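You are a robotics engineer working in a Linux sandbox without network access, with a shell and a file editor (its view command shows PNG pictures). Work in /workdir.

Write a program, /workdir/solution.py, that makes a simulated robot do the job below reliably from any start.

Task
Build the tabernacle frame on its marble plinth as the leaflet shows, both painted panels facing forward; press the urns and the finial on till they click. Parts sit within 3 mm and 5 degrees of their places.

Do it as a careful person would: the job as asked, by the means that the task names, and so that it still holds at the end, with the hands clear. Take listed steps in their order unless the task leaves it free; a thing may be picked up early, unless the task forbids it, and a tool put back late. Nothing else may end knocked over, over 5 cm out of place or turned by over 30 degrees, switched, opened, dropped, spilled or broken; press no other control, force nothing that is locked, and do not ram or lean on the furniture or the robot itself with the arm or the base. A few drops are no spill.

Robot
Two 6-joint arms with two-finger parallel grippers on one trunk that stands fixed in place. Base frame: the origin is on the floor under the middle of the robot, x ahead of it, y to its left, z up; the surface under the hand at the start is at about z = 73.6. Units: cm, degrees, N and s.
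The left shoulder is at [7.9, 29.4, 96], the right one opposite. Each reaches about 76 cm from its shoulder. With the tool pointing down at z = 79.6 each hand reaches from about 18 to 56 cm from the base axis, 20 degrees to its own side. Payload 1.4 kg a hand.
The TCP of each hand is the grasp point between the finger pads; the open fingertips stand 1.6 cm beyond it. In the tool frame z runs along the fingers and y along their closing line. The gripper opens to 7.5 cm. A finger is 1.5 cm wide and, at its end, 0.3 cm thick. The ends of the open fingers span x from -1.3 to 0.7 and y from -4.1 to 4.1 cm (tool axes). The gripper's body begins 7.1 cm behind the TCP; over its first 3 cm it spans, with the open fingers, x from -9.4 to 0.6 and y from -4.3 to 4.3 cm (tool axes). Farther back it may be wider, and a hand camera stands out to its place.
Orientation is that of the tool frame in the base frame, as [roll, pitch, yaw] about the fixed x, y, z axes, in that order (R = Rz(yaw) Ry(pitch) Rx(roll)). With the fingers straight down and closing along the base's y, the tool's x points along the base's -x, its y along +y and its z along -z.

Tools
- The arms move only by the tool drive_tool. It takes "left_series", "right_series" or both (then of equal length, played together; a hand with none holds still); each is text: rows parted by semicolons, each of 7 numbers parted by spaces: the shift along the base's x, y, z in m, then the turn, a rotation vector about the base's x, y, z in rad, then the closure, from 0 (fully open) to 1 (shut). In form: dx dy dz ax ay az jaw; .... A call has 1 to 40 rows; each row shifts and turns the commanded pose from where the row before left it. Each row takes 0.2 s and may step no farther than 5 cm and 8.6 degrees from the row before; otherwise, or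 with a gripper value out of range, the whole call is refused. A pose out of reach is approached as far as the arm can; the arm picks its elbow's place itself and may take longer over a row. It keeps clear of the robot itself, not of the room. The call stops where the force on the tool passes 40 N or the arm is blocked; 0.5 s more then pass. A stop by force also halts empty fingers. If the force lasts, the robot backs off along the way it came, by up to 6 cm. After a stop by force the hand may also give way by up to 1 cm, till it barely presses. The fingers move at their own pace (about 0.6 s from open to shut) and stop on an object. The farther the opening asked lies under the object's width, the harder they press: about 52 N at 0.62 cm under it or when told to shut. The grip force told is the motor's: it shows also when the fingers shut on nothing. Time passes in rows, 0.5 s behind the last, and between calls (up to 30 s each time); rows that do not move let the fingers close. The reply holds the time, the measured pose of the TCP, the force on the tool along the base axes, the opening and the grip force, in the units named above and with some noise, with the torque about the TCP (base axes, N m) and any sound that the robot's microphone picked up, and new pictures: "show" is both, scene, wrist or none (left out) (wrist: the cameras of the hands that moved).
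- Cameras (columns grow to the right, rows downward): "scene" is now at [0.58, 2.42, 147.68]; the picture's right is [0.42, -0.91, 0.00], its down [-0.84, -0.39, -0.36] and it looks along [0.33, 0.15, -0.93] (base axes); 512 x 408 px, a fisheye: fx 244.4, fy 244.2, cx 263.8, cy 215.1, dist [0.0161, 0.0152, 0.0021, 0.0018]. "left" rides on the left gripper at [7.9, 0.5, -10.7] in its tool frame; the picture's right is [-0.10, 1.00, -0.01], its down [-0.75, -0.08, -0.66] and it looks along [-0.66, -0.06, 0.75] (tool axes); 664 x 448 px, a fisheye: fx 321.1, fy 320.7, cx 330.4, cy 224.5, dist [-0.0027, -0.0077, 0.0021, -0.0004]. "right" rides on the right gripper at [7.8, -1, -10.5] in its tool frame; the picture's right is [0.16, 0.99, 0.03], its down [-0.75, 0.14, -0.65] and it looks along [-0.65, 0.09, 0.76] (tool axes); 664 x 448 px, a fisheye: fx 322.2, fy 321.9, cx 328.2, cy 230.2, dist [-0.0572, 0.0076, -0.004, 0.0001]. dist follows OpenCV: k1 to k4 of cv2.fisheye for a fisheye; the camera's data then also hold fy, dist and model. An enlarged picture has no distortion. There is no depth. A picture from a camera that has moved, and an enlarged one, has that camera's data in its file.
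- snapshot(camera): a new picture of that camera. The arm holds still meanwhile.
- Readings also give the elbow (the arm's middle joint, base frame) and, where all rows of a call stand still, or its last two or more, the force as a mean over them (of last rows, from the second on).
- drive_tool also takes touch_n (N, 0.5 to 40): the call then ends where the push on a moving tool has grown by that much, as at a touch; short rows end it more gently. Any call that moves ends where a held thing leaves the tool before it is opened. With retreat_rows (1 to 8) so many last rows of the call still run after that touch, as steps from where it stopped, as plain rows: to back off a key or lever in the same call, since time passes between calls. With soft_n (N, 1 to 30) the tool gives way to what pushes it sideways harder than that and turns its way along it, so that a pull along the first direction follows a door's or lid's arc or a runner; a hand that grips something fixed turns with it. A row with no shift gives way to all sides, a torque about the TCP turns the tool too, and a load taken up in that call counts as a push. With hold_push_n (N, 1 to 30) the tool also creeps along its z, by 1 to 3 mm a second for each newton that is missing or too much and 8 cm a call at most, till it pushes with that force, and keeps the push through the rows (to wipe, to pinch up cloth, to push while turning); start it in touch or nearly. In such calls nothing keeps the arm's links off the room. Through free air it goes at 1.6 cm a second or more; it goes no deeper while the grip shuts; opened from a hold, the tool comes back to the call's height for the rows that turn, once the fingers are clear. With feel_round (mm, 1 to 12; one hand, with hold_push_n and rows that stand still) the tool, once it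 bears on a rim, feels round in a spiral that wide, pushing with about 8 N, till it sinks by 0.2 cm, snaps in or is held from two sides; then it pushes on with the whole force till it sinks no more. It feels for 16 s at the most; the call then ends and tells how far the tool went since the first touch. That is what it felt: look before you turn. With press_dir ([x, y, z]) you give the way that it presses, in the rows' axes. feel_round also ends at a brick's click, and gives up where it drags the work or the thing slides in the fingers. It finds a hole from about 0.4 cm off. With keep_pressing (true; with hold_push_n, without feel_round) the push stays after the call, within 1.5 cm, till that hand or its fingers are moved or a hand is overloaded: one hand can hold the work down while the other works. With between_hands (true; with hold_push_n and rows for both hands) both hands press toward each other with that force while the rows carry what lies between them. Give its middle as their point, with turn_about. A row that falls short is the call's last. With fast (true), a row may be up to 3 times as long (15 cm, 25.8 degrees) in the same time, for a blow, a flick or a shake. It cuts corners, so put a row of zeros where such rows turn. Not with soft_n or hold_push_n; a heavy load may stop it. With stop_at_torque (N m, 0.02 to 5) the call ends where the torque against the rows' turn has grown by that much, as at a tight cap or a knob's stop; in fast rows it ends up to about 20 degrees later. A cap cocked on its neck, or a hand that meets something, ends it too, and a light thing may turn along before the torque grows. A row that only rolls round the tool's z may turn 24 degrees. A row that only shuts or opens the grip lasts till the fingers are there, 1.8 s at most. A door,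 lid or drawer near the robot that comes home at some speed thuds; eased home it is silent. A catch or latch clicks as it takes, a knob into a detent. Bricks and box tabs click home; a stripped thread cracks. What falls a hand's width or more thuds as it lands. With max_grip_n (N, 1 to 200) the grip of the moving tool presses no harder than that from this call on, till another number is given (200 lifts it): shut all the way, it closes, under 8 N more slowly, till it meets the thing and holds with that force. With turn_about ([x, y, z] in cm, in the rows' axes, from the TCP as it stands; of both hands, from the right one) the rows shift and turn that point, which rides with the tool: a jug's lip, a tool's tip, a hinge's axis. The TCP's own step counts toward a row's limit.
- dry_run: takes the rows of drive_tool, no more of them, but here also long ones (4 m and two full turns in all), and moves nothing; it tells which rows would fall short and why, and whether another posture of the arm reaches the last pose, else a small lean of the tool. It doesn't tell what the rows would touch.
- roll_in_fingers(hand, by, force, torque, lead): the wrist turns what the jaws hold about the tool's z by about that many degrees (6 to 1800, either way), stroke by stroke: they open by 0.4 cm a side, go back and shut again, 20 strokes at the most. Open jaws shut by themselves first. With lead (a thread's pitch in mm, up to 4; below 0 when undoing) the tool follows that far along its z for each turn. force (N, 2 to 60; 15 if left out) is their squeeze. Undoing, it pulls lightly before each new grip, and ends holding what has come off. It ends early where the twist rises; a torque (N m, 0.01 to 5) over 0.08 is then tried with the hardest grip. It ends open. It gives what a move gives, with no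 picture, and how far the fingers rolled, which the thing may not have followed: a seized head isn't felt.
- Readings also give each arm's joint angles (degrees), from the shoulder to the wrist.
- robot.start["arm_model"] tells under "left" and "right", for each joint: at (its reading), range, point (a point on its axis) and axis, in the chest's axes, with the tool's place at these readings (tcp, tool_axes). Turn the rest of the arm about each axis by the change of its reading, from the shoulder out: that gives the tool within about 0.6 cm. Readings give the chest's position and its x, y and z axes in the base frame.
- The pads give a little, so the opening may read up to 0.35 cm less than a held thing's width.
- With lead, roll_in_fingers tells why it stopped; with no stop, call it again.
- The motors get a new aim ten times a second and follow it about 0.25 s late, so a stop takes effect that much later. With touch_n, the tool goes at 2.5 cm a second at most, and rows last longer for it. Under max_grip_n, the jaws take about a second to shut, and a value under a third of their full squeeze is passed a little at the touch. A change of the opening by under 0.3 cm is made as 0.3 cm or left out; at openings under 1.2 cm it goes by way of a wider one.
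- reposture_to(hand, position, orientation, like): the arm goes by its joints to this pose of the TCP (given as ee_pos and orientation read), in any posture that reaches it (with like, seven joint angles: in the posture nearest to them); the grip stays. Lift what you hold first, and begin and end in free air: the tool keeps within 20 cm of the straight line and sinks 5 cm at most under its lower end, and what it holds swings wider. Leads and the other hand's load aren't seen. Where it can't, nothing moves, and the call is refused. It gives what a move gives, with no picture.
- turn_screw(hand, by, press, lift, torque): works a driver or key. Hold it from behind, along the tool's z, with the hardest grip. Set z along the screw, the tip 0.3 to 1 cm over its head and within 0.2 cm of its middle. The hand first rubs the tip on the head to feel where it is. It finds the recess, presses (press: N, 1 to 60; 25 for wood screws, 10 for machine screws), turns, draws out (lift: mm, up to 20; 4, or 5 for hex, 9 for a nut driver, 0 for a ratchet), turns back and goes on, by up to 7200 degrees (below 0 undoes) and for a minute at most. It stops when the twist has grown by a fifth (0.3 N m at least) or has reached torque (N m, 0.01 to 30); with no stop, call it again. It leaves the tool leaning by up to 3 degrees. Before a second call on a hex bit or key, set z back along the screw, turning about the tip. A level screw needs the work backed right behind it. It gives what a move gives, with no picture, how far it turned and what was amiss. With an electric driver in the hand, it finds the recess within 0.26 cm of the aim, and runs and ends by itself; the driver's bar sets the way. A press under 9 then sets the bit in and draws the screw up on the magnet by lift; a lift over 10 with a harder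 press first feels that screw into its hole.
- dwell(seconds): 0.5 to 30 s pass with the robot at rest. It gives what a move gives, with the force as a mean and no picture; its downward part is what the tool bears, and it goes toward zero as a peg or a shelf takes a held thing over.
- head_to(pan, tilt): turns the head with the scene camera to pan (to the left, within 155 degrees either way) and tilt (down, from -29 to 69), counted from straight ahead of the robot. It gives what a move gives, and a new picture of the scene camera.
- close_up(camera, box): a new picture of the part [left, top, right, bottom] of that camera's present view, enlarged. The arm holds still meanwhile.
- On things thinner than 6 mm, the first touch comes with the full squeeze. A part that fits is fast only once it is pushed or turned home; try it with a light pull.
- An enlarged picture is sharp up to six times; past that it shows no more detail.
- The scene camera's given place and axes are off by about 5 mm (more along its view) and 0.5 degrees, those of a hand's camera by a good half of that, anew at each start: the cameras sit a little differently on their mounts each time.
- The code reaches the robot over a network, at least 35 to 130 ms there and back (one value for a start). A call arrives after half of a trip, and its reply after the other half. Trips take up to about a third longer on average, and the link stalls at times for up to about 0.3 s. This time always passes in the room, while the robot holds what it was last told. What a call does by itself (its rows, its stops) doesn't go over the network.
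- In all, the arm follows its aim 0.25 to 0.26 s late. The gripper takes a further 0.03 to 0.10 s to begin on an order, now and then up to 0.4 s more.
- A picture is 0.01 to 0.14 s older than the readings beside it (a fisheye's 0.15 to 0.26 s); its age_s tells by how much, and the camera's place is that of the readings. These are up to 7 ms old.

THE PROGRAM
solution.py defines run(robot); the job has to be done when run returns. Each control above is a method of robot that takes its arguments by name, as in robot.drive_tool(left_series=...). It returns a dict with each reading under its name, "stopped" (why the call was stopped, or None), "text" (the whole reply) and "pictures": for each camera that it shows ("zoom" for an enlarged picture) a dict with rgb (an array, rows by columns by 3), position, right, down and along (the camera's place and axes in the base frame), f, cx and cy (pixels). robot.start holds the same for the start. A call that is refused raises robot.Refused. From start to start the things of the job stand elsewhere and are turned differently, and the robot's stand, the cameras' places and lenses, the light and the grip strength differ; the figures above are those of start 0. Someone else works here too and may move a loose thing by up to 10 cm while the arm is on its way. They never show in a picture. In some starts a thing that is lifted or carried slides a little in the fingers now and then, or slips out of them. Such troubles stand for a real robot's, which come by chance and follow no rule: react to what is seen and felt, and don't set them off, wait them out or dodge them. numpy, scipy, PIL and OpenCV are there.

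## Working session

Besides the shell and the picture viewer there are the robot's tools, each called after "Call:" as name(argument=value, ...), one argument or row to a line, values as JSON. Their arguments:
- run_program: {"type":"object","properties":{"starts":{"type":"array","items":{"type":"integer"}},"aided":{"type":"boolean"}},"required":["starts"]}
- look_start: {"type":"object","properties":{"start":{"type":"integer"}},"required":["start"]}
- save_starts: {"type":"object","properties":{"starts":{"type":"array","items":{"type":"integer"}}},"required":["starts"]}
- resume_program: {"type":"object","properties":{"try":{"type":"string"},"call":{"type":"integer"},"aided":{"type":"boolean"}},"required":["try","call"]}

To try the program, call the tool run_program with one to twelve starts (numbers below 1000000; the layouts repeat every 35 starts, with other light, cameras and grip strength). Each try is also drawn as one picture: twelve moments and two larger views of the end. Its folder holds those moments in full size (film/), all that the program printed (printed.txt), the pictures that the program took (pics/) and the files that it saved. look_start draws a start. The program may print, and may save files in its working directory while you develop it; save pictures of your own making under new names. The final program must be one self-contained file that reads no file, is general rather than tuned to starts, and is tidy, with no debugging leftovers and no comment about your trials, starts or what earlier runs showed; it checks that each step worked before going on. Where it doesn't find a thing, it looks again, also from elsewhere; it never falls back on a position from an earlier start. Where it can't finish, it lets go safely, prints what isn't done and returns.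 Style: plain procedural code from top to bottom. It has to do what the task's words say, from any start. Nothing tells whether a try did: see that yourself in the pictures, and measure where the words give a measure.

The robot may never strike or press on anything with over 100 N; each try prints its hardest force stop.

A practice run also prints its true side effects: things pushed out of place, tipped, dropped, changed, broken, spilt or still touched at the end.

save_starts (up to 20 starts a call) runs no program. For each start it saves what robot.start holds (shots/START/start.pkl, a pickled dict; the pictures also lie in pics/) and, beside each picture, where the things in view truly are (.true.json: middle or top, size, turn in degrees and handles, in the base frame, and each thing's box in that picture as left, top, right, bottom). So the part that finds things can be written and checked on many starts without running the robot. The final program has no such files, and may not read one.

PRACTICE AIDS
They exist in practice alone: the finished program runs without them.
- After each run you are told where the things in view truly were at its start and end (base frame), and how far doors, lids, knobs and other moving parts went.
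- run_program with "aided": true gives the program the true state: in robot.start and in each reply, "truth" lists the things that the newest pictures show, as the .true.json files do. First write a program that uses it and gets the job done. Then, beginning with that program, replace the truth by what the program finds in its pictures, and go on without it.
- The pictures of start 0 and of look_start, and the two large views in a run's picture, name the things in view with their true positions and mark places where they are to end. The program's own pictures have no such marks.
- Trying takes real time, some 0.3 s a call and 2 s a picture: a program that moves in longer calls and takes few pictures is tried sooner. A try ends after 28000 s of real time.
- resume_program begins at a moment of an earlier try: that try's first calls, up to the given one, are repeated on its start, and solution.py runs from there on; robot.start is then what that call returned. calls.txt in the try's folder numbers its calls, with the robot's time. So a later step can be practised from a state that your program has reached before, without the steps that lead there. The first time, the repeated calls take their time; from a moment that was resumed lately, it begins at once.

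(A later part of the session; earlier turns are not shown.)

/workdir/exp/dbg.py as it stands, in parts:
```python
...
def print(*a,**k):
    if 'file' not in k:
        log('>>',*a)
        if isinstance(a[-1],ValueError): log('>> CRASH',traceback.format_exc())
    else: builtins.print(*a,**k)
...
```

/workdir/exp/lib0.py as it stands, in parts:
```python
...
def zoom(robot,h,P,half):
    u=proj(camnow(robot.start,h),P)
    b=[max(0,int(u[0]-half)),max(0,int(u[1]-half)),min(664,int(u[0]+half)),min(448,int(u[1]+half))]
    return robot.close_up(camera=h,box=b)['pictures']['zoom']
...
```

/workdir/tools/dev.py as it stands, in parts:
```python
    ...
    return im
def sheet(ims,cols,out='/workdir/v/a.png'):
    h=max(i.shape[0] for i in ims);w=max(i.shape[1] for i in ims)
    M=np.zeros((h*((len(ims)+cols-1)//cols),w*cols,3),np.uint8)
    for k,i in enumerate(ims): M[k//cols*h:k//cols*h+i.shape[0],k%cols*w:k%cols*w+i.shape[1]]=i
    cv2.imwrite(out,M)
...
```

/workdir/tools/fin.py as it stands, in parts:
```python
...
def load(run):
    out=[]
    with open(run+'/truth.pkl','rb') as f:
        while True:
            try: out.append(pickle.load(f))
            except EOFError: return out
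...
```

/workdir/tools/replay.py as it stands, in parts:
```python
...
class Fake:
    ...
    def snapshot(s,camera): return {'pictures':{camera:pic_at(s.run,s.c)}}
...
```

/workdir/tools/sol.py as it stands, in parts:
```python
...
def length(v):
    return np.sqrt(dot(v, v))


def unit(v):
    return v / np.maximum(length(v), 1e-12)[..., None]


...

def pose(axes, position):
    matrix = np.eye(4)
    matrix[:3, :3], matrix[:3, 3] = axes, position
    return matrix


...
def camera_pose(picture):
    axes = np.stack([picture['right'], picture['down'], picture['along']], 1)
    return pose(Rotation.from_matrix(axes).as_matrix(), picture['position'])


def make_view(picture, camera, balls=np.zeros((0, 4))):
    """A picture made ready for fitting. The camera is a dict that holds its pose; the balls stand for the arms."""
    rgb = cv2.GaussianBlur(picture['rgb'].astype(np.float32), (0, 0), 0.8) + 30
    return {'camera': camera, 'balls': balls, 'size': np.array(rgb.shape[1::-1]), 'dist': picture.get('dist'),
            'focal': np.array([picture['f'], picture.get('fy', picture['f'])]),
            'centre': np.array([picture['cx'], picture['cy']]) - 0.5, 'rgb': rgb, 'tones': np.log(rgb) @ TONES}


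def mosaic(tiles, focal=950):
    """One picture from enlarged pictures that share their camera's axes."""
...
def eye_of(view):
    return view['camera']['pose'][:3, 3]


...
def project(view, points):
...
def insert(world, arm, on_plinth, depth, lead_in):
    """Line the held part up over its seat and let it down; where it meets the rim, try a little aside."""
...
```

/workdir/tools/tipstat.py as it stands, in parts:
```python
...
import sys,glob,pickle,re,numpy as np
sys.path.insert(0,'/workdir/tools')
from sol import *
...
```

Call:
run_program(
  starts=[207,208,209,210,211,212,213],
)

```text
start 207: the program ran to its end; ended at 1441 s after 741 calls; force stops 0; side effects: none; picture: runs/072_start207/film.png
truly, at the start (base frame, cm): marble plinth middle [46.8, -5.0, 76.5], turned -87.0 degrees; blue pedestal middle [34.3, -46.4, 77.4], turned 100.0 degrees; column base middle [37.4, -21.9, 76.2], turned 120.0 degrees; red column middle [45.7, -31.3, 80.5], turned 86.0 degrees; column capital middle [28.6, -29.9, 75.8], turned 98.0 degrees; blue pedestal middle [52.9, -42.7, 77.4], turned -44.0 degrees; column base middle [37.2, -1.8, 76.2], turned 160.0 degrees; red column middle [44.1, -38.3, 80.5], turned -140.0 degrees; column capital middle [54.9, -19.6, 75.8], turned 94.0 degrees; blue apron panel middle [54.3, -2.4, 76.7], turned 74.0 degrees; gilt sill middle [32.1, 7.8, 75.6], turned -99.0 degrees; landscape panel middle [52.8, -36.7, 81.2], turned 156.0 degrees; blue frieze middle [37.5, 32.4, 76.9], turned -117.0 degrees; gilt cornice middle [50.6, 31.8, 75.9], turned -148.0 degrees; gilt pediment middle [61.2, 27.0, 77.1], turned -90.0 degrees; gilt urn middle [32.5, -8.1, 76.1], turned -124.0 degrees
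truly, at the end (base frame, cm): marble plinth middle [46.8, -5.0, 76.5], turned -87.0 degrees; blue pedestal middle [46.5, 2.0, 79.2], turned -87.0 degrees; column base middle [47.2, -12.1, 82.0], turned -117.0 degrees; red column middle [47.2, -12.1, 87.8], turned -91.0 degrees; column capital middle [46.6, 2.0, 91.7], turned 93.0 degrees; column base middle [46.6, 2.0, 82.0], turned 6.0 degrees; red column middle [46.6, 2.0, 87.8], turned -128.0 degrees; column capital middle [47.2, -12.1, 91.7], turned -177.0 degrees; gilt sill middle [46.9, -5.0, 80.3], turned -87.0 degrees; landscape panel middle [46.9, -5.1, 86.2], turned -87.0 degrees; blue frieze middle [46.9, -5.0, 94.3], turned 93.0 degrees; gilt cornice middle [46.9, -5.0, 95.3], turned 92.0 degrees; gilt pediment middle [46.9, -5.0, 97.5], turned -88.0 degrees; gilt urn middle [46.5, 2.7, 97.1], turned 79.0 degrees; gilt urn middle [47.2, -12.8, 97.1], turned -149.0 degrees; red finial middle [46.9, -5.0, 100.2], turned 59.0 degrees
The frame is built.

start 208: the program ran to its end; ended at 1366 s after 736 calls; force stops 0; side effects: none; picture: runs/072_start208/film.png
truly, at the start (base frame, cm): marble plinth middle [52.9, 8.4, 76.5], turned -93.0 degrees; blue pedestal middle [36.4, -23.2, 77.4], turned 53.0 degrees; column base middle [37.6, 0.7, 76.1], turned 8.0 degrees; red column middle [49.6, -15.5, 80.6], turned 127.0 degrees; column capital middle [44.6, -39.7, 75.7], turned -130.0 degrees; blue pedestal middle [30.6, -14.9, 77.4], turned -42.0 degrees; column base middle [32.2, -3.5, 76.1], turned -112.0 degrees; red column middle [51.8, -25.4, 80.6], turned -116.0 degrees; column capital middle [35.5, 20.0, 75.7], turned 167.0 degrees; blue apron panel middle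 [59.3, 9.8, 76.7], turned 89.0 degrees; gilt sill middle [54.5, 42.8, 75.5], turned 67.0 degrees; landscape panel middle [60.4, -23.0, 81.3], turned -172.0 degrees; blue frieze middle [43.7, 37.5, 76.9], turned 79.0 degrees; gilt cornice middle [35.1, 40.4, 75.8], turned -87.0 degrees; gilt pediment middle [68.3, 40.7, 77.1], turned 107.0 degrees; gilt urn middle [58.4, -5.0, 76.1], turned 127.0 degrees
truly, at the end (base frame, cm): marble plinth middle [52.9, 8.4, 76.5], turned -93.0 degrees; column base middle [52.5, 1.1, 82.2], turned 4.0 degrees; red column middle [53.4, 15.7, 88.2], turned 149.0 degrees; blue pedestal middle [53.3, 15.7, 79.3], turned -3.0 degrees; column base middle [53.4, 15.7, 82.2], turned -86.0 degrees; red column middle [52.6, 1.1, 88.2], turned -110.0 degrees; column capital middle [53.4, 15.7, 92.2], turned -93.0 degrees; gilt sill middle [53.0, 8.4, 80.4], turned -93.0 degrees; landscape panel middle [53.0, 8.4, 86.6], turned -93.0 degrees; blue frieze middle [52.9, 8.5, 95.0], turned 87.0 degrees; gilt cornice middle [52.9, 8.4, 96.0], turned 87.0 degrees; gilt pediment middle [52.9, 8.4, 98.3], turned 87.0 degrees; gilt urn middle [52.5, 0.4, 97.9], turned -124.0 degrees; gilt urn middle [53.4, 16.5, 97.9], turned 161.0 degrees; red finial middle [52.9, 8.4, 101.1], turned 150.0 degrees
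The frame is built.

start 209: the program ran to its end; ended at 1331 s after 652 calls; force stops 0; side effects: none; picture: runs/072_start209/film.png
truly, at the start (base frame, cm): marble plinth middle [37.3, 15.5, 75.4], turned 110.0 degrees; blue pedestal middle [43.3, -2.5, 76.3], turned 139.0 degrees; column base middle [35.3, -8.8, 75.1], turned -104.0 degrees; red column middle [42.9, -12.8, 79.5], turned -50.0 degrees; column capital middle [27.3, -14.0, 74.7], turned 120.0 degrees; blue pedestal middle [47.5, -24.9, 76.3], turned 162.0 degrees; column base middle [35.4, -27.9, 75.1], turned -89.0 degrees; red column middle [44.9, -16.5, 79.5], turned 110.0 degrees; column capital middle [58.8, -22.2, 74.7], turned 6.0 degrees; blue apron panel middle [44.9, 16.4, 75.6], turned 103.0 degrees; gilt sill middle [20.6, 40.7, 74.5], turned 103.0 degrees; landscape panel middle [50.7, -14.5, 80.1], turned -21.0 degrees; blue frieze middle [28.7, 43.0, 75.8], turned 91.0 degrees; gilt cornice middle [39.3, 41.8, 74.8], turned -71.0 degrees; gilt pediment middle [49.6, 46.4, 76.0], turned 61.0 degrees; gilt urn middle [25.5, -4.1, 75.0], turned 120.0 degrees
truly, at the end (base frame, cm): marble plinth middle [37.3, 15.5, 75.4], turned 110.0 degrees; column base middle [34.8, 22.1, 81.0], turned -166.0 degrees; red column middle [34.8, 22.1, 86.8], turned -43.0 degrees; red column middle [39.8, 8.8, 86.8], turned 112.0 degrees; gilt sill middle [37.3, 15.4, 79.2], turned 111.0 degrees; landscape panel middle [37.3, 15.4, 85.2], turned -70.0 degrees; blue frieze middle [37.3, 15.4, 93.5], turned -69.0 degrees; gilt cornice middle [37.3, 15.4, 94.5], turned -70.0 degrees; gilt pediment middle [37.3, 15.3, 96.7], turned -70.0 degrees; gilt urn middle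 [34.5, 22.8, 96.3], turned -129.0 degrees; gilt urn middle [40.1, 8.1, 96.3], turned -39.0 degrees; red finial middle [37.3, 15.3, 99.4], turned -146.0 degrees
The frame is built.

start 210: the program ran to its end; ended at 1310 s after 698 calls; force stops 0; side effects: none; picture: runs/072_start210/film.png
truly, at the start (base frame, cm): marble plinth middle [37.2, 18.9, 76.1], turned 17.0 degrees; blue pedestal middle [36.3, -14.8, 77.0], turned -38.0 degrees; column base middle [51.8, 9.6, 75.8], turned -116.0 degrees; red column middle [45.8, -11.0, 80.3], turned -20.0 degrees; column capital middle [49.5, -16.8, 75.3], turned -115.0 degrees; blue pedestal middle [43.3, 0.5, 77.0], turned 35.0 degrees; column base middle [28.7, -33.0, 75.8], turned 147.0 degrees; red column middle [45.3, -21.9, 80.3], turned -34.0 degrees; column capital middle [61.7, -15.9, 75.3], turned 75.0 degrees; blue apron panel middle [55.4, 13.1, 76.3], turned 85.0 degrees; gilt sill middle [35.6, 45.9, 75.1], turned -86.0 degrees; landscape panel middle [53.0, -19.7, 81.0], turned 85.0 degrees; blue frieze middle [42.6, 41.0, 76.6], turned 83.0 degrees; gilt cornice middle [52.0, 41.5, 75.4], turned 81.0 degrees; gilt pediment middle [63.0, 46.2, 76.8], turned 127.0 degrees; gilt urn middle [34.7, 5.4, 75.7], turned 156.0 degrees
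truly, at the end (base frame, cm): marble plinth middle [37.2, 18.9, 76.1], turned 17.0 degrees; column base middle [30.1, 16.8, 81.9], turned -25.0 degrees; red column middle [30.0, 16.8, 88.1], turned 35.0 degrees; gilt sill middle [37.2, 18.9, 80.1], turned -163.0 degrees; gilt cornice middle [37.3, 18.8, 96.1], turned 17.0 degrees; gilt pediment middle [37.3, 18.8, 98.4], turned -164.0 degrees; gilt urn middle [29.3, 16.5, 98.0], turned 167.0 degrees; gilt urn middle [45.2, 21.2, 98.0], turned 91.0 degrees; red finial middle [37.3, 18.8, 101.3], turned -90.0 degrees
The frame is built.

start 211: the program ran to its end; ended at 1391 s after 726 calls; force stops 0; side effects: none; picture: runs/072_start211/film.png
truly, at the start (base frame, cm): marble plinth middle [38.3, 19.8, 76.8], turned -75.0 degrees; blue pedestal middle [23.5, 10.6, 77.6], turned 59.0 degrees; column base middle [62.6, -2.7, 76.4], turned 4.0 degrees; red column middle [45.6, -9.1, 80.9], turned -72.0 degrees; column capital middle [53.7, -22.0, 76.0], turned 179.0 degrees; blue pedestal middle [39.4, -14.3, 77.6], turned 93.0 degrees; column base middle [32.9, -1.5, 76.4], turned -5.0 degrees; red column middle [48.6, -15.4, 80.9], turned -74.0 degrees; column capital middle [38.2, -23.8, 76.0], turned 138.0 degrees; blue apron panel middle [49.9, 20.1, 76.9], turned 99.0 degrees; gilt sill middle [21.6, 50.0, 75.8], turned 86.0 degrees; landscape panel middle [53.0, -12.4, 81.6], turned -20.0 degrees; blue frieze middle [30.5, 46.7, 77.2], turned 105.0 degrees; gilt cornice middle [37.2, 49.5, 76.1], turned 97.0 degrees; gilt pediment middle [49.9, 52.3, 77.4], turned 69.0 degrees; gilt urn middle [25.6, 3.3, 76.4], turned -54.0 degrees
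truly, at the end (base frame, cm): marble plinth middle [38.3, 19.8, 76.8], turned -75.0 degrees; column base middle [40.2, 12.6, 82.5], turned -12.0 degrees; red column middle [36.5, 26.7, 88.5], turned -18.0 degrees; column base middle [36.5, 26.8, 82.5], turned 34.0 degrees; red column middle [40.3, 12.6, 88.5], turned -51.0 degrees; gilt sill middle [38.3, 19.7, 80.7], turned -75.0 degrees; landscape panel middle [38.3, 19.7, 86.9], turned -75.0 degrees; blue frieze middle [38.4, 19.6, 95.3], turned 105.0 degrees; gilt cornice middle [38.4, 19.6, 96.3], turned 105.0 degrees; gilt pediment middle [38.4, 19.6, 98.6], turned -75.0 degrees; gilt urn middle [36.2, 27.4, 98.2], turned 106.0 degrees; gilt urn middle [40.5, 11.8, 98.2], turned -178.0 degrees; red finial middle [38.4, 19.6, 101.4], turned -166.0 degrees
The frame is built.

start 212: the program ran to its end; ended at 1464 s after 734 calls; force stops 0; side effects: none; picture: runs/072_start212/film.png
truly, at the start (base frame, cm): marble plinth middle [36.8, 7.8, 75.9], turned -148.0 degrees; blue pedestal middle [41.1, -9.1, 76.8], turned 152.0 degrees; column base middle [38.2, 18.2, 75.6], turned 45.0 degrees; red column middle [45.0, -16.3, 79.9], turned -58.0 degrees; blue pedestal middle [54.4, -13.4, 76.8], turned -171.0 degrees; column base middle [42.9, -29.2, 75.6], turned 173.0 degrees; red column middle [45.1, -24.5, 79.9], turned -114.0 degrees; column capital middle [22.2, -8.6, 74.4], turned 77.0 degrees; blue apron panel middle [54.0, 6.0, 76.1], turned 91.0 degrees; gilt sill middle [29.7, 30.7, 75.0], turned 93.0 degrees; landscape panel middle [55.9, -21.5, 80.6], turned -135.0 degrees; blue frieze middle [40.6, 40.0, 76.4], turned -51.0 degrees; gilt cornice middle [51.5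, 31.4, 75.3], turned -90.0 degrees; gilt pediment middle [60.1, 41.7, 76.5], turned -61.0 degrees; gilt urn middle [35.5, -17.0, 75.6], turned -149.0 degrees; gilt urn middle [38.0, -37.6, 75.6], turned -73.0 degrees
truly, at the end (base frame, cm): marble plinth middle [36.8, 7.8, 75.9], turned -148.0 degrees; red column middle [30.9, 4.1, 87.1], turned -22.0 degrees; column base middle [30.9, 4.1, 81.4], turned 47.0 degrees; gilt sill middle [36.8, 7.9, 79.7], turned 32.0 degrees; gilt cornice middle [36.8, 7.9, 94.6], turned -148.0 degrees; gilt pediment middle [36.8, 7.9, 96.8], turned 32.0 degrees; gilt urn middle [30.3, 3.8, 96.4], turned -146.0 degrees; gilt urn middle [43.4, 12.0, 96.4], turned -88.0 degrees; red finial middle [36.8, 7.9, 99.5], turned 167.0 degrees
The frame is built.

start 213: the program ran to its end; ended at 1376 s after 737 calls; force stops 0; side effects: none; picture: runs/072_start213/film.png
truly, at the start (base frame, cm): marble plinth middle [48.9, -3.2, 76.4], turned 67.0 degrees; blue pedestal middle [34.5, -9.4, 77.3], turned 120.0 degrees; column base middle [60.6, -15.7, 76.1], turned -152.0 degrees; red column middle [53.9, -25.8, 80.5], turned 53.0 degrees; column capital middle [51.2, -19.7, 75.7], turned 94.0 degrees; blue pedestal middle [34.2, -21.1, 77.3], turned -168.0 degrees; column base middle [38.7, -21.7, 76.1], turned -82.0 degrees; red column middle [57.6, -30.9, 80.5], turned 50.0 degrees; column capital middle [36.6, -35.0, 75.7], turned 173.0 degrees; blue apron panel middle [61.4, 0.9, 76.6], turned 93.0 degrees; gilt sill middle [36.9, 34.2, 75.5], turned 98.0 degrees; landscape panel middle [63.0, -29.7, 81.2], turned 136.0 degrees; blue frieze middle [44.6, 28.3, 76.9], turned 105.0 degrees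; gilt cornice middle [51.6, 28.4, 75.7], turned -72.0 degrees; gilt pediment middle [63.6, 27.4, 77.0], turned 67.0 degrees; gilt urn middle [36.1, -1.9, 76.0], turned -79.0 degrees
truly, at the end (base frame, cm): marble plinth middle [48.9, -3.2, 76.4], turned 67.0 degrees; blue pedestal middle [51.7, 3.5, 79.2], turned 67.0 degrees; column base middle [46.1, -9.7, 82.0], turned -131.0 degrees; red column middle [51.8, 3.5, 88.0], turned 83.0 degrees; column capital middle [51.8, 3.5, 91.9], turned 156.0 degrees; column base middle [51.8, 3.5, 82.0], turned -107.0 degrees; red column middle [46.1, -9.7, 88.0], turned 68.0 degrees; gilt sill middle [48.9, -3.1, 80.3], turned -113.0 degrees; landscape panel middle [49.0, -3.1, 86.4], turned -113.0 degrees; blue frieze middle [49.0, -3.1, 94.7], turned -113.0 degrees; gilt cornice middle [49.0, -3.1, 95.7], turned 67.0 degrees; gilt pediment middle [49.0, -3.1, 97.9], turned 67.0 degrees; gilt urn middle [45.9, -10.4, 97.5], turned -96.0 degrees; gilt urn middle [52.1, 4.3, 97.5], turned 51.0 degrees; red finial middle [49.0, -3.1, 100.7], turned -114.0 degrees
The frame is built.
```

```bash
cd /workdir && md5sum solution.py && cat > tools/ends.py <<'E'
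# ends.py RUN : last scene zoom that holds the frame, and the late hand picture that best faces its front
import sys,glob,json,cv2,numpy as np
sys.path.insert(0,'/workdir/tools')
from sol import *
def plinth(s):
    T=json.load(open(glob.glob(f'/workdir/shots/{s%35}/pics/*scene*.true.json')[0]))['things']
    t=[t for t in T if 'plinth' in t['name']][0];a=np.radians(t['yaw']);f=np.array([np.sin(a),-np.cos(a),0])
    return np.array(t['centre']),f*(-1 if f[0]>0 else 1)
def pic(f):
    j=json.load(open(f));j=j.get('camera',j) if isinstance(j.get('camera'),dict) else j
    j['rgb']=cv2.imread(f[:-4]+'png');return j
def crop(p,c,r):
    v=make_view(p,{'pose':camera_pose(p)});u=project(v,c);h=r*p['f']/length(c-eye_of(v));k=130/h
    im=cv2.warpAffine(p['rgb'].astype(np.uint8),np.c_[k*np.eye(2),130-k*u],(260,260))
    return im[::-1,::-1] if p.get('dist') else im
cols=[]
for d in sorted(glob.glob(f'/workdir/runs/{sys.argv[1]}_start*')):
    s=int(d.split('start')[-1]);c,f=plinth(s);c=c+12*Z
    top=crop(mosaic([pic(x) for x in sorted(glob.glob(d+'/pics/*zoom.json'),key=lambda x:int(x.split('/')[-1].split('_')[0]))[-9:]]),c,17).copy()
    hs=sorted(glob.glob(d+'/pics/*_left.json')+glob.glob(d+'/pics/*_right.json'),key=lambda x:int(x.split('/')[-1].split('_')[0]));hs=hs[-85:]
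    def good(x):
        j=json.load(open(x));j=j.get('camera',j) if isinstance(j.get('camera'),dict) else j;w=unit(np.array(j['position'])-c)
        return w@f-2*max(.8+w@np.array(j['along']),0)
    cv2.putText(top,str(s),(3,16),0,.6,(0,255,0),2)
    cols.append(np.vstack([top,crop(pic(max(hs,key=good)),c-3*Z,14)]))
cv2.imwrite('/workdir/v/a.png',np.hstack(cols))
E
python tools/ends.py 072
```

```text
466a952555fcb2ef46f48f94116b66f1  solution.py
```

View /workdir/v/a.png

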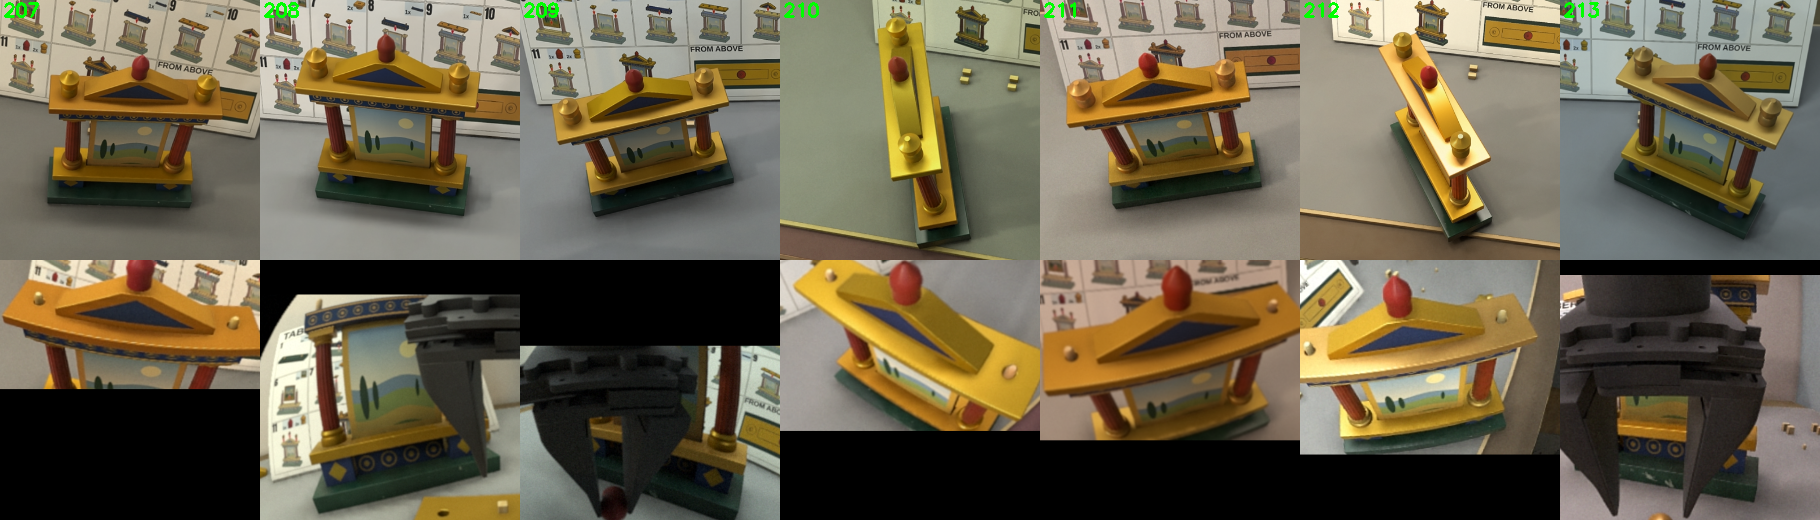

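```bash
cd /workdir && md5sum solution.py final_072.py && wc -l solution.py && ls
```

```text
466a952555fcb2ef46f48f94116b66f1  solution.py
466a952555fcb2ef46f48f94116b66f1  final_072.py
2469 solution.py
dev_048.py
exp
final_061.py
final_072.py
good_034.py
good_048.py
good_052.py
pics
runs
shots
solution.py
src
src_bak025
src_bak049
src_bak053
src_bak060
src_bak072
start0
tools
v
```

Call:
run_program(
  starts=[214,215,216,217,218,219,220],
)

```text
start 214: the program ran to its end; ended at 1394 s after 724 calls; force stops 0; side effects: none; picture: runs/073_start214/film.png
truly, at the start (base frame, cm): marble plinth middle [40.2, 11.0, 77.2], turned 76.0 degrees; blue pedestal middle [25.0, 6.6, 78.1], turned 84.0 degrees; column base middle [29.5, 2.4, 76.9], turned 97.0 degrees; red column middle [42.6, -14.7, 81.2], turned 21.0 degrees; column capital middle [24.5, -2.8, 76.4], turned -154.0 degrees; blue pedestal middle [35.9, -30.4, 78.1], turned -110.0 degrees; column base middle [32.2, 14.9, 76.9], turned -23.0 degrees; red column middle [45.9, -20.0, 81.2], turned 58.0 degrees; column capital middle [50.6, -5.9, 76.4], turned -144.0 degrees; blue apron panel middle [51.7, 11.3, 77.4], turned 90.0 degrees; gilt sill middle [28.6, 44.1, 76.2], turned -101.0 degrees; landscape panel middle [52.5, -20.9, 81.9], turned 135.0 degrees; blue frieze middle [35.1, 37.6, 77.6], turned -102.0 degrees; gilt cornice middle [44.1, 37.0, 76.5], turned 85.0 degrees; gilt pediment middle [60.5, 43.3, 77.8], turned -62.0 degrees; gilt urn middle [56.9, -15.9, 76.8], turned 123.0 degrees
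truly, at the end (base frame, cm): marble plinth middle [41.4, 1.9, 77.2], turned 76.0 degrees; blue pedestal middle [43.2, 8.9, 80.0], turned 166.0 degrees; column base middle [39.7, -5.0, 82.8], turned -97.0 degrees; red column middle [43.3, 8.9, 88.7], turned 37.0 degrees; column base middle [43.2, 8.9, 82.8], turned 122.0 degrees; red column middle [39.8, -5.0, 88.7], turned 66.0 degrees; column capital middle [43.3, 8.9, 92.6], turned -104.0 degrees; gilt sill middle [41.5, 2.0, 81.0], turned 76.0 degrees; landscape panel middle [41.5, 2.0, 87.1], turned -104.0 degrees; blue frieze middle [41.5, 2.0, 95.3], turned -104.0 degrees; gilt cornice middle [41.5, 1.9, 96.3], turned -104.0 degrees; gilt pediment middle [41.4, 1.9, 98.5], turned -104.0 degrees; gilt urn middle [43.5, 9.6, 98.1], turned 135.0 degrees; gilt urn middle [39.5, -5.7, 98.1], turned -119.0 degrees; red finial middle [41.4, 1.9, 101.3], turned -119.0 degrees
Setback: the frame is not where it was
The frame is built.

start 215: the program ran to its end; ended at 1282 s after 657 calls; force stops 0; side effects: none; picture: runs/073_start215/film.png
truly, at the start (base frame, cm): marble plinth middle [39.4, 21.7, 76.5], turned 148.0 degrees; blue pedestal middle [49.5, 1.2, 77.4], turned 88.0 degrees; column base middle [35.8, 12.0, 76.1], turned -40.0 degrees; red column middle [46.3, -9.2, 80.6], turned -36.0 degrees; column capital middle [38.7, -18.8, 75.7], turned 116.0 degrees; blue pedestal middle [28.0, -2.8, 77.4], turned -123.0 degrees; column base middle [27.3, -14.0, 76.1], turned -163.0 degrees; red column middle [46.1, -16.6, 80.6], turned 44.0 degrees; column capital middle [43.6, 5.1, 75.7], turned 130.0 degrees; blue apron panel middle [53.3, 16.0, 76.6], turned 91.0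 degrees; gilt sill middle [26.8, 43.2, 75.5], turned 90.0 degrees; landscape panel middle [55.8, -15.0, 81.3], turned -17.0 degrees; blue frieze middle [37.8, 44.8, 76.9], turned 97.0 degrees; gilt cornice middle [45.1, 44.4, 75.8], turned 94.0 degrees; gilt pediment middle [56.2, 50.7, 77.1], turned 107.0 degrees; gilt urn middle [44.6, -21.6, 76.1], turned 16.0 degrees
truly, at the end (base frame, cm): marble plinth middle [39.4, 21.7, 76.5], turned 148.0 degrees; column base middle [33.3, 25.6, 82.2], turned -33.0 degrees; red column middle [33.3, 25.6, 88.3], turned 0.0 degrees; column base middle [45.7, 17.8, 82.2], turned -137.0 degrees; red column middle [45.7, 17.8, 88.3], turned 83.0 degrees; gilt sill middle [39.4, 21.7, 80.4], turned -32.0 degrees; landscape panel middle [39.4, 21.7, 86.6], turned -32.0 degrees; blue frieze middle [39.5, 21.6, 95.1], turned -32.0 degrees; gilt cornice middle [39.5, 21.6, 96.1], turned -32.0 degrees; gilt pediment middle [39.5, 21.7, 98.4], turned -32.0 degrees; gilt urn middle [46.4, 17.3, 98.0], turned -3.0 degrees; gilt urn middle [32.6, 26.0, 98.0], turned 119.0 degrees; red finial middle [39.5, 21.7, 101.3], turned -137.0 degrees
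The frame is built.

start 216: the program ran to its end; ended at 1617 s after 855 calls; force stops 0; side effects: none; picture: runs/073_start216/film.png
truly, at the start (base frame, cm): marble plinth middle [44.6, 10.3, 76.7], turned 132.0 degrees; blue pedestal middle [57.0, 2.3, 77.5], turned -100.0 degrees; column base middle [44.4, -24.7, 76.3], turned 178.0 degrees; red column middle [53.5, -12.4, 80.7], turned 75.0 degrees; column capital middle [35.3, -6.1, 75.9], turned -16.0 degrees; blue pedestal middle [61.4, -6.8, 77.5], turned 21.0 degrees; column base middle [39.6, -34.6, 76.3], turned 3.0 degrees; red column middle [54.2, -21.7, 80.7], turned -101.0 degrees; column capital middle [37.6, -10.2, 75.9], turned -63.0 degrees; blue apron panel middle [61.8, 14.3, 76.8], turned 91.0 degrees; gilt sill middle [36.8, 40.9, 75.7], turned 95.0 degrees; landscape panel middle [65.0, -15.1, 81.4], turned 27.0 degrees; blue frieze middle [45.4, 40.8, 77.1], turned 90.0 degrees; gilt cornice middle [54.6, 42.0, 76.0], turned 89.0 degrees; gilt pediment middle [63.7, 52.7, 77.3], turned -93.0 degrees; gilt urn middle [34.2, -1.2, 76.3], turned -78.0 degrees
truly, at the end (base frame, cm): marble plinth middle [44.6, 10.3, 76.7], turned 132.0 degrees; red column middle [49.4, 4.9, 88.2], turned 90.0 degrees; red column middle [39.8, 15.6, 88.2], turned -51.0 degrees; gilt sill middle [44.6, 10.3, 80.5], turned -48.0 degrees; landscape panel middle [44.6, 10.3, 86.6], turned -48.0 degrees; blue frieze middle [44.6, 10.2, 94.9], turned -48.0 degrees; gilt cornice middle [44.5, 10.3, 95.9], turned -48.0 degrees; gilt pediment middle [44.5, 10.3, 98.1], turned 132.0 degrees; gilt urn middle [39.2, 16.1, 97.7], turned 86.0 degrees; gilt urn middle [49.9, 4.3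, 97.7], turned -74.0 degrees; red finial middle [44.5, 10.3, 100.9], turned -153.0 degrees
Setback: the right arm was stopped in row 14 (right hand): the held thing left the tool; the commanded pose is now the measured one
The frame is built.

start 217: the program ran to its end; ended at 1357 s after 703 calls; force stops 0; side effects: none; picture: runs/073_start217/film.png
truly, at the start (base frame, cm): marble plinth middle [49.5, -0.4, 75.5], turned -106.0 degrees; blue pedestal middle [35.1, 6.0, 76.3], turned -18.0 degrees; column base middle [39.6, -22.6, 75.1], turned -11.0 degrees; red column middle [50.0, -27.9, 79.5], turned 120.0 degrees; column capital middle [31.3, -28.8, 74.7], turned 164.0 degrees; blue pedestal middle [51.7, -44.8, 76.3], turned -89.0 degrees; column base middle [48.2, -39.8, 75.1], turned -113.0 degrees; red column middle [48.9, -32.2, 79.5], turned 73.0 degrees; column capital middle [60.9, -40.5, 74.7], turned 48.0 degrees; blue apron panel middle [57.2, -1.7, 75.6], turned 88.0 degrees; gilt sill middle [32.0, 18.3, 74.5], turned 80.0 degrees; landscape panel middle [57.8, -31.5, 80.2], turned -138.0 degrees; blue frieze middle [41.3, 25.9, 75.9], turned 72.0 degrees; gilt cornice middle [52.3, 24.3, 74.8], turned -77.0 degrees; gilt pediment middle [66.3, 25.8, 76.1], turned 167.0 degrees; gilt urn middle [32.7, -10.6, 75.1], turned -51.0 degrees
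truly, at the end (base frame, cm): marble plinth middle [49.5, -0.4, 75.5], turned -106.0 degrees; blue pedestal middle [51.5, 6.4, 78.2], turned 73.0 degrees; column base middle [51.5, 6.3, 81.0], turned 27.0 degrees; red column middle [51.5, 6.3, 86.9], turned -115.0 degrees; column base middle [47.5, -7.3, 81.0], turned -78.0 degrees; red column middle [47.5, -7.4, 86.9], turned 129.0 degrees; column capital middle [51.5, 6.3, 90.8], turned 163.0 degrees; gilt sill middle [49.5, -0.5, 79.3], turned -107.0 degrees; landscape panel middle [49.5, -0.5, 85.3], turned -107.0 degrees; blue frieze middle [49.5, -0.6, 93.5], turned 73.0 degrees; gilt cornice middle [49.5, -0.6, 94.5], turned 73.0 degrees; gilt pediment middle [49.5, -0.7, 96.8], turned -106.0 degrees; gilt urn middle [51.7, 7.0, 96.3], turned 89.0 degrees; gilt urn middle [47.2, -8.1, 96.3], turned -136.0 degrees; red finial middle [49.5, -0.7, 99.5], turned -166.0 degrees
The frame is built.

start 218: the program ran to its end; ended at 1302 s after 694 calls; force stops 0; side effects: none; picture: runs/073_start218/film.png
truly, at the start (base frame, cm): marble plinth middle [48.3, 5.5, 76.7], turned -79.0 degrees; blue pedestal middle [31.3, 13.7, 77.6], turned 3.0 degrees; column base middle [37.9, 10.0, 76.4], turned -68.0 degrees; red column middle [55.4, -22.3, 80.9], turned -104.0 degrees; column capital middle [51.0, -21.8, 75.9], turned 57.0 degrees; blue pedestal middle [45.7, -20.8, 77.6], turned -26.0 degrees; column base middle [34.4, -18.6, 76.4], turned -157.0 degrees; red column middle [54.4, -28.2, 80.9], turned 30.0 degrees; column capital middle [38.4, -44.8, 75.9], turned 130.0 degrees; blue apron panel middle [60.8, 4.9, 76.9], turned 95.0 degrees; gilt sill middle [51.7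, 31.4, 75.8], turned 95.0 degrees; landscape panel middle [63.9, -26.0, 81.5], turned 151.0 degrees; blue frieze middle [43.9, 30.1, 77.2], turned 90.0 degrees; gilt cornice middle [37.7, 23.9, 76.0], turned 95.0 degrees; gilt pediment middle [65.5, 35.7, 77.4], turned 146.0 degrees; gilt urn middle [50.3, -44.2, 76.3], turned 134.0 degrees
truly, at the end (base frame, cm): marble plinth middle [48.3, 5.5, 76.7], turned -79.0 degrees; blue pedestal middle [46.9, 12.6, 79.5], turned 11.0 degrees; column base middle [46.9, 12.7, 82.4], turned -108.0 degrees; red column middle [49.8, -1.7, 88.4], turned -55.0 degrees; red column middle [46.9, 12.6, 88.4], turned 52.0 degrees; column capital middle [46.9, 12.6, 92.4], turned -170.0 degrees; gilt sill middle [48.3, 5.5, 80.6], turned -79.0 degrees; landscape panel middle [48.3, 5.5, 86.8], turned -79.0 degrees; blue frieze middle [48.3, 5.4, 95.2], turned 101.0 degrees; gilt cornice middle [48.3, 5.4, 96.2], turned 101.0 degrees; gilt pediment middle [48.3, 5.4, 98.5], turned 101.0 degrees; gilt urn middle [49.9, -2.5, 98.0], turned -126.0 degrees; gilt urn middle [46.7, 13.3, 98.0], turned -133.0 degrees; red finial middle [48.3, 5.4, 101.3], turned -156.0 degrees
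Setback: the left arm was stopped in row 8 (left hand): the held thing left the tool; the commanded pose is now the measured one
The frame is built.

start 219: the program ran to its end; ended at 1283 s after 686 calls; force stops 0; side effects: none; picture: runs/073_start219/film.png
truly, at the start (base frame, cm): marble plinth middle [44.2, 8.5, 75.7], turned -168.0 degrees; blue pedestal middle [43.4, -7.3, 76.5], turned 152.0 degrees; column base middle [64.3, -8.0, 75.4], turned -128.0 degrees; red column middle [56.3, -15.1, 79.6], turned -116.0 degrees; column capital middle [32.7, -12.2, 74.1], turned 17.0 degrees; blue pedestal middle [45.8, -33.8, 76.5], turned -15.0 degrees; column base middle [38.9, -35.9, 75.4], turned 169.0 degrees; red column middle [55.6, -20.0, 79.6], turned -172.0 degrees; column capital middle [50.8, -9.0, 75.0], turned 76.0 degrees; blue apron panel middle [62.7, 12.0, 75.9], turned 93.0 degrees; gilt sill middle [38.0, 28.8, 74.8], turned 102.0 degrees; landscape panel middle [65.8, -19.8, 80.3], turned -37.0 degrees; blue frieze middle [47.9, 44.3, 76.1], turned -85.0 degrees; gilt cornice middle [56.4, 37.5, 75.1], turned 81.0 degrees; gilt pediment middle [68.4, 42.3, 76.3], turned -139.0 degrees; gilt urn middle [40.4, -25.1, 75.3], turned -18.0 degrees
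truly, at the end (base frame, cm): marble plinth middle [44.2, 8.5, 75.7], turned -168.0 degrees; column base middle [37.5, 7.1, 81.1], turned -81.0 degrees; red column middle [37.5, 7.1, 86.9], turned -37.0 degrees; gilt sill middle [44.2, 8.5, 79.4], turned -168.0 degrees; blue frieze middle [44.3, 8.5, 93.3], turned -168.0 degrees; gilt cornice middle [44.3, 8.4, 94.3], turned 12.0 degrees; gilt pediment middle [44.2, 8.4, 96.5], turned -168.0 degrees; gilt urn middle [36.8, 6.8, 96.1], turned 162.0 degrees; gilt urn middle [51.8, 10.1, 96.1], turned -47.0 degrees; red finial middle [44.2, 8.4, 99.2], turned 168.0 degrees
The frame is built.

start 220: the program ran to its end; ended at 1510 s after 740 calls; force stops 0; side effects: none; picture: runs/073_start220/film.png
truly, at the start (base frame, cm): marble plinth middle [47.0, 19.6, 77.1], turned -103.0 degrees; blue pedestal middle [38.2, 18.9, 78.0], turned 9.0 degrees; column base middle [53.2, -28.0, 76.8], turned 39.0 degrees; red column middle [45.9, -10.8, 81.3], turned 46.0 degrees; column capital middle [53.2, -21.6, 76.3], turned 57.0 degrees; blue pedestal middle [35.3, -2.5, 78.0], turned -113.0 degrees; column base middle [62.7, -14.1, 76.8], turned -120.0 degrees; red column middle [45.7, -15.7, 81.3], turned -58.0 degrees; column capital middle [51.3, -0.9, 76.3], turned -10.0 degrees; blue apron panel middle [56.8, 17.3, 77.3], turned 87.0 degrees; gilt sill middle [31.0, 23.7, 76.1], turned 91.0 degrees; landscape panel middle [56.7, -15.6, 81.9], turned 152.0 degrees; blue frieze middle [38.8, 55.3, 77.6], turned -73.0 degrees; gilt cornice middle [52.0, 51.6, 76.4], turned 108.0 degrees; gilt pediment middle [63.7, 50.9, 77.7], turned 23.0 degrees; gilt urn middle [34.6, 9.8, 76.7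], turned -136.0 degrees
truly, at the end (base frame, cm): marble plinth middle [47.0, 19.6, 77.1], turned -103.0 degrees; column base middle [48.7, 26.7, 82.8], turned 163.0 degrees; red column middle [48.7, 26.7, 88.8], turned 102.0 degrees; column base middle [45.4, 12.5, 82.8], turned 1.0 degrees; red column middle [45.4, 12.5, 88.8], turned -28.0 degrees; gilt sill middle [47.1, 19.6, 81.0], turned -103.0 degrees; landscape panel middle [47.1, 19.6, 87.2], turned -103.0 degrees; blue frieze middle [47.0, 19.6, 95.6], turned -103.0 degrees; gilt cornice middle [47.0, 19.6, 96.6], turned 77.0 degrees; gilt pediment middle [47.0, 19.6, 98.9], turned -103.0 degrees; gilt urn middle [48.8, 27.5, 98.5], turned -178.0 degrees; gilt urn middle [45.2, 11.7, 98.5], turned -103.0 degrees; red finial middle [47.0, 19.6, 101.7], turned 153.0 degrees
Setback: the fingers missed the base
The frame is built.
```

```bash
cd /workdir && python tools/ends.py 073; ls runs/073_start217; ls runs/073_start217/film | head -30; for s in 214 215 216 217 218 219 220; do echo == $s; cat runs/073_start$s/printed.txt; done; cat tools/fin.py
```

```text
calls.txt
film
film.png
pics
printed.txt
solution.py
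00_0s.png
01_66s.png
02_99s.png
03_169s.png
04_245s.png
05_313s.png
06_442s.png
07_548s.png
08_764s.png
09_1053s.png
10_1168s.png
11_1357s.png
== 214
Setback: the frame is not where it was
The frame is built.
== 215
The frame is built.
== 216
Setback: the right arm was stopped in row 14 (right hand): the held thing left the tool; the commanded pose is now the measured one
The frame is built.
== 217
The frame is built.
== 218
Setback: the left arm was stopped in row 8 (left hand): the held thing left the tool; the commanded pose is now the measured one
The frame is built.
== 219
The frame is built.
== 220
Setback: the fingers missed the base
The frame is built.
import pickle,glob,sys,numpy as np
def load(run):
    out=[]
    with open(run+'/truth.pkl','rb') as f:
        while True:
            try: out.append(pickle.load(f))
            except EOFError: return out
F={'pedestal':90,'capital':90,'base':0,'column':0,'urn':0,'finial':0,'apron':180,'landscape':180}
def kind(n):
    for k in 'plinth pedestal base capital column apron sill landscape frieze cornice pediment urn finial'.split():
        if k in n: return k
def rel(t,P):
    a=np.radians(P['yaw']);d=np.array(t['centre'])-P['centre'];s=P['size'][0]/22
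    x,y=d[0]*np.cos(a)+d[1]*np.sin(a),-d[0]*np.sin(a)+d[1]*np.cos(a);k=kind(t['name'])
    e=int(np.sign(x)) if k in('pedestal','capital','base','column','urn') else 0
    x-=e*s*(8.3 if k=='urn' else 7.5);f=F.get(k,180)
    return k,e,x,y,((t['yaw']-P['yaw']+f/2)%f-f/2 if f else 0),t['tilt'],(t['foot_top_z'][0]-P['foot_top_z'][0])/s
if __name__=='__main__':
  for run in sorted(glob.glob('/workdir/runs/'+sys.argv[1]+'*')):
    P=None;last={}
    for c,n,T in load(run):
        T=T['things'] if isinstance(T,dict) else T
        for t in T:
            if 'plinth' in t['name']: P=t
        for t in T:
            if P and kind(t['name']) not in (None,'plinth'):
                r=rel(t,P)
                if np.hypot(*r[2:4])<1: last[r[:2]]=(c,*r[2:],t['yaw'])
    print(run[-12:],c,'faces',last['apron',0][-1],last['landscape',0][-1],' '.join('%s@%d:%.2f/%d/%d'%(k[0][:4],v[0],np.hypot(*v[1:3]),v[3],v[4]) for k,v in last.items() if np.hypot(*v[1:3])>.2 or abs(v[3])>1 or v[4] or v[0]!=c),len(last))
```

View /workdir/v/a.png

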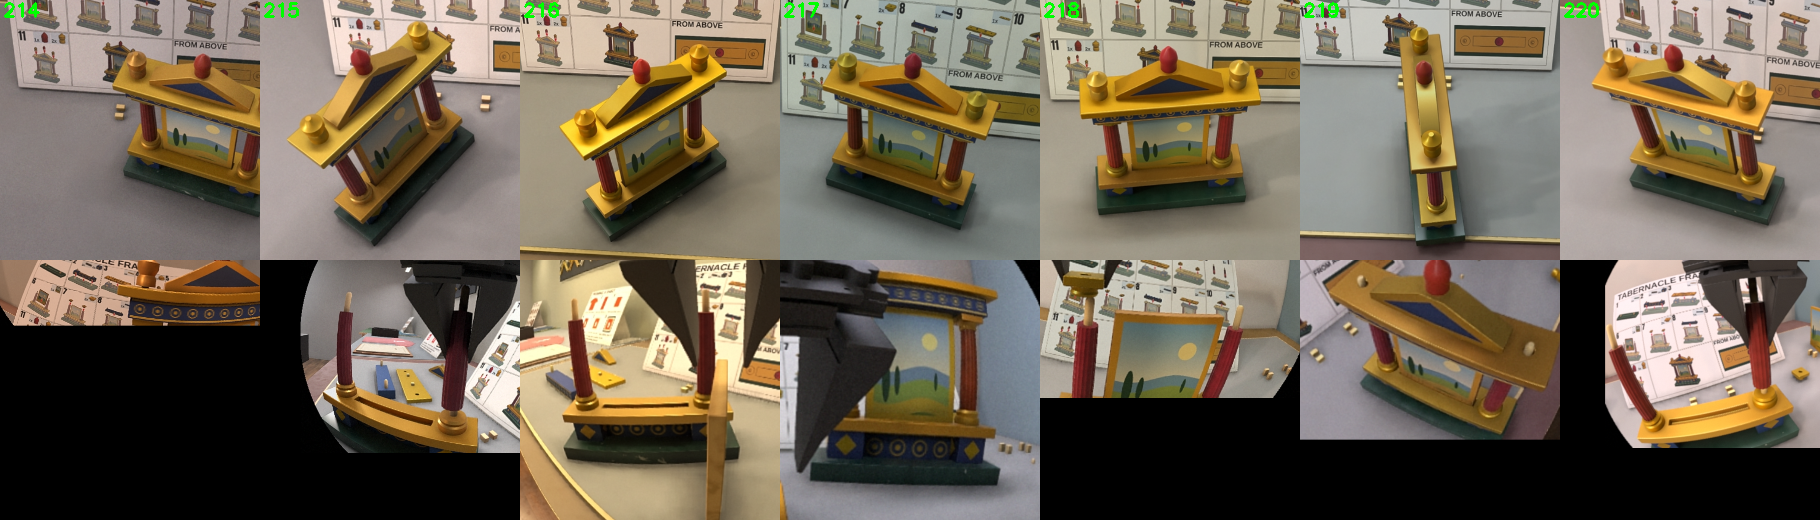

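```bash
cd /workdir && tail -5 runs/073_start217/calls.txt | cut -c1-200 && cat > exp/measure.py <<'EOF'
import numpy as np


def run(robot):
    seen = {}
    for camera in ("scene", "left", "right"):
        truth = robot.snapshot(camera=camera)["truth"]
        truth = truth["things"] if isinstance(truth, dict) else truth
        for t in truth:
            seen[t["name"], tuple(np.round(t["centre"], 0))] = t
    for t in seen.values():
        print(t["name"], t["centre"], t["size"], t["yaw"], t["tilt"], t.get("foot_top_z"))
EOF
cp exp/measure.py solution.py
```

```text
699 1356.5 s close_up
700 1356.5 s close_up
701 1356.6 s close_up
702 1356.7 s close_up
703 1356.7 s close_up
```

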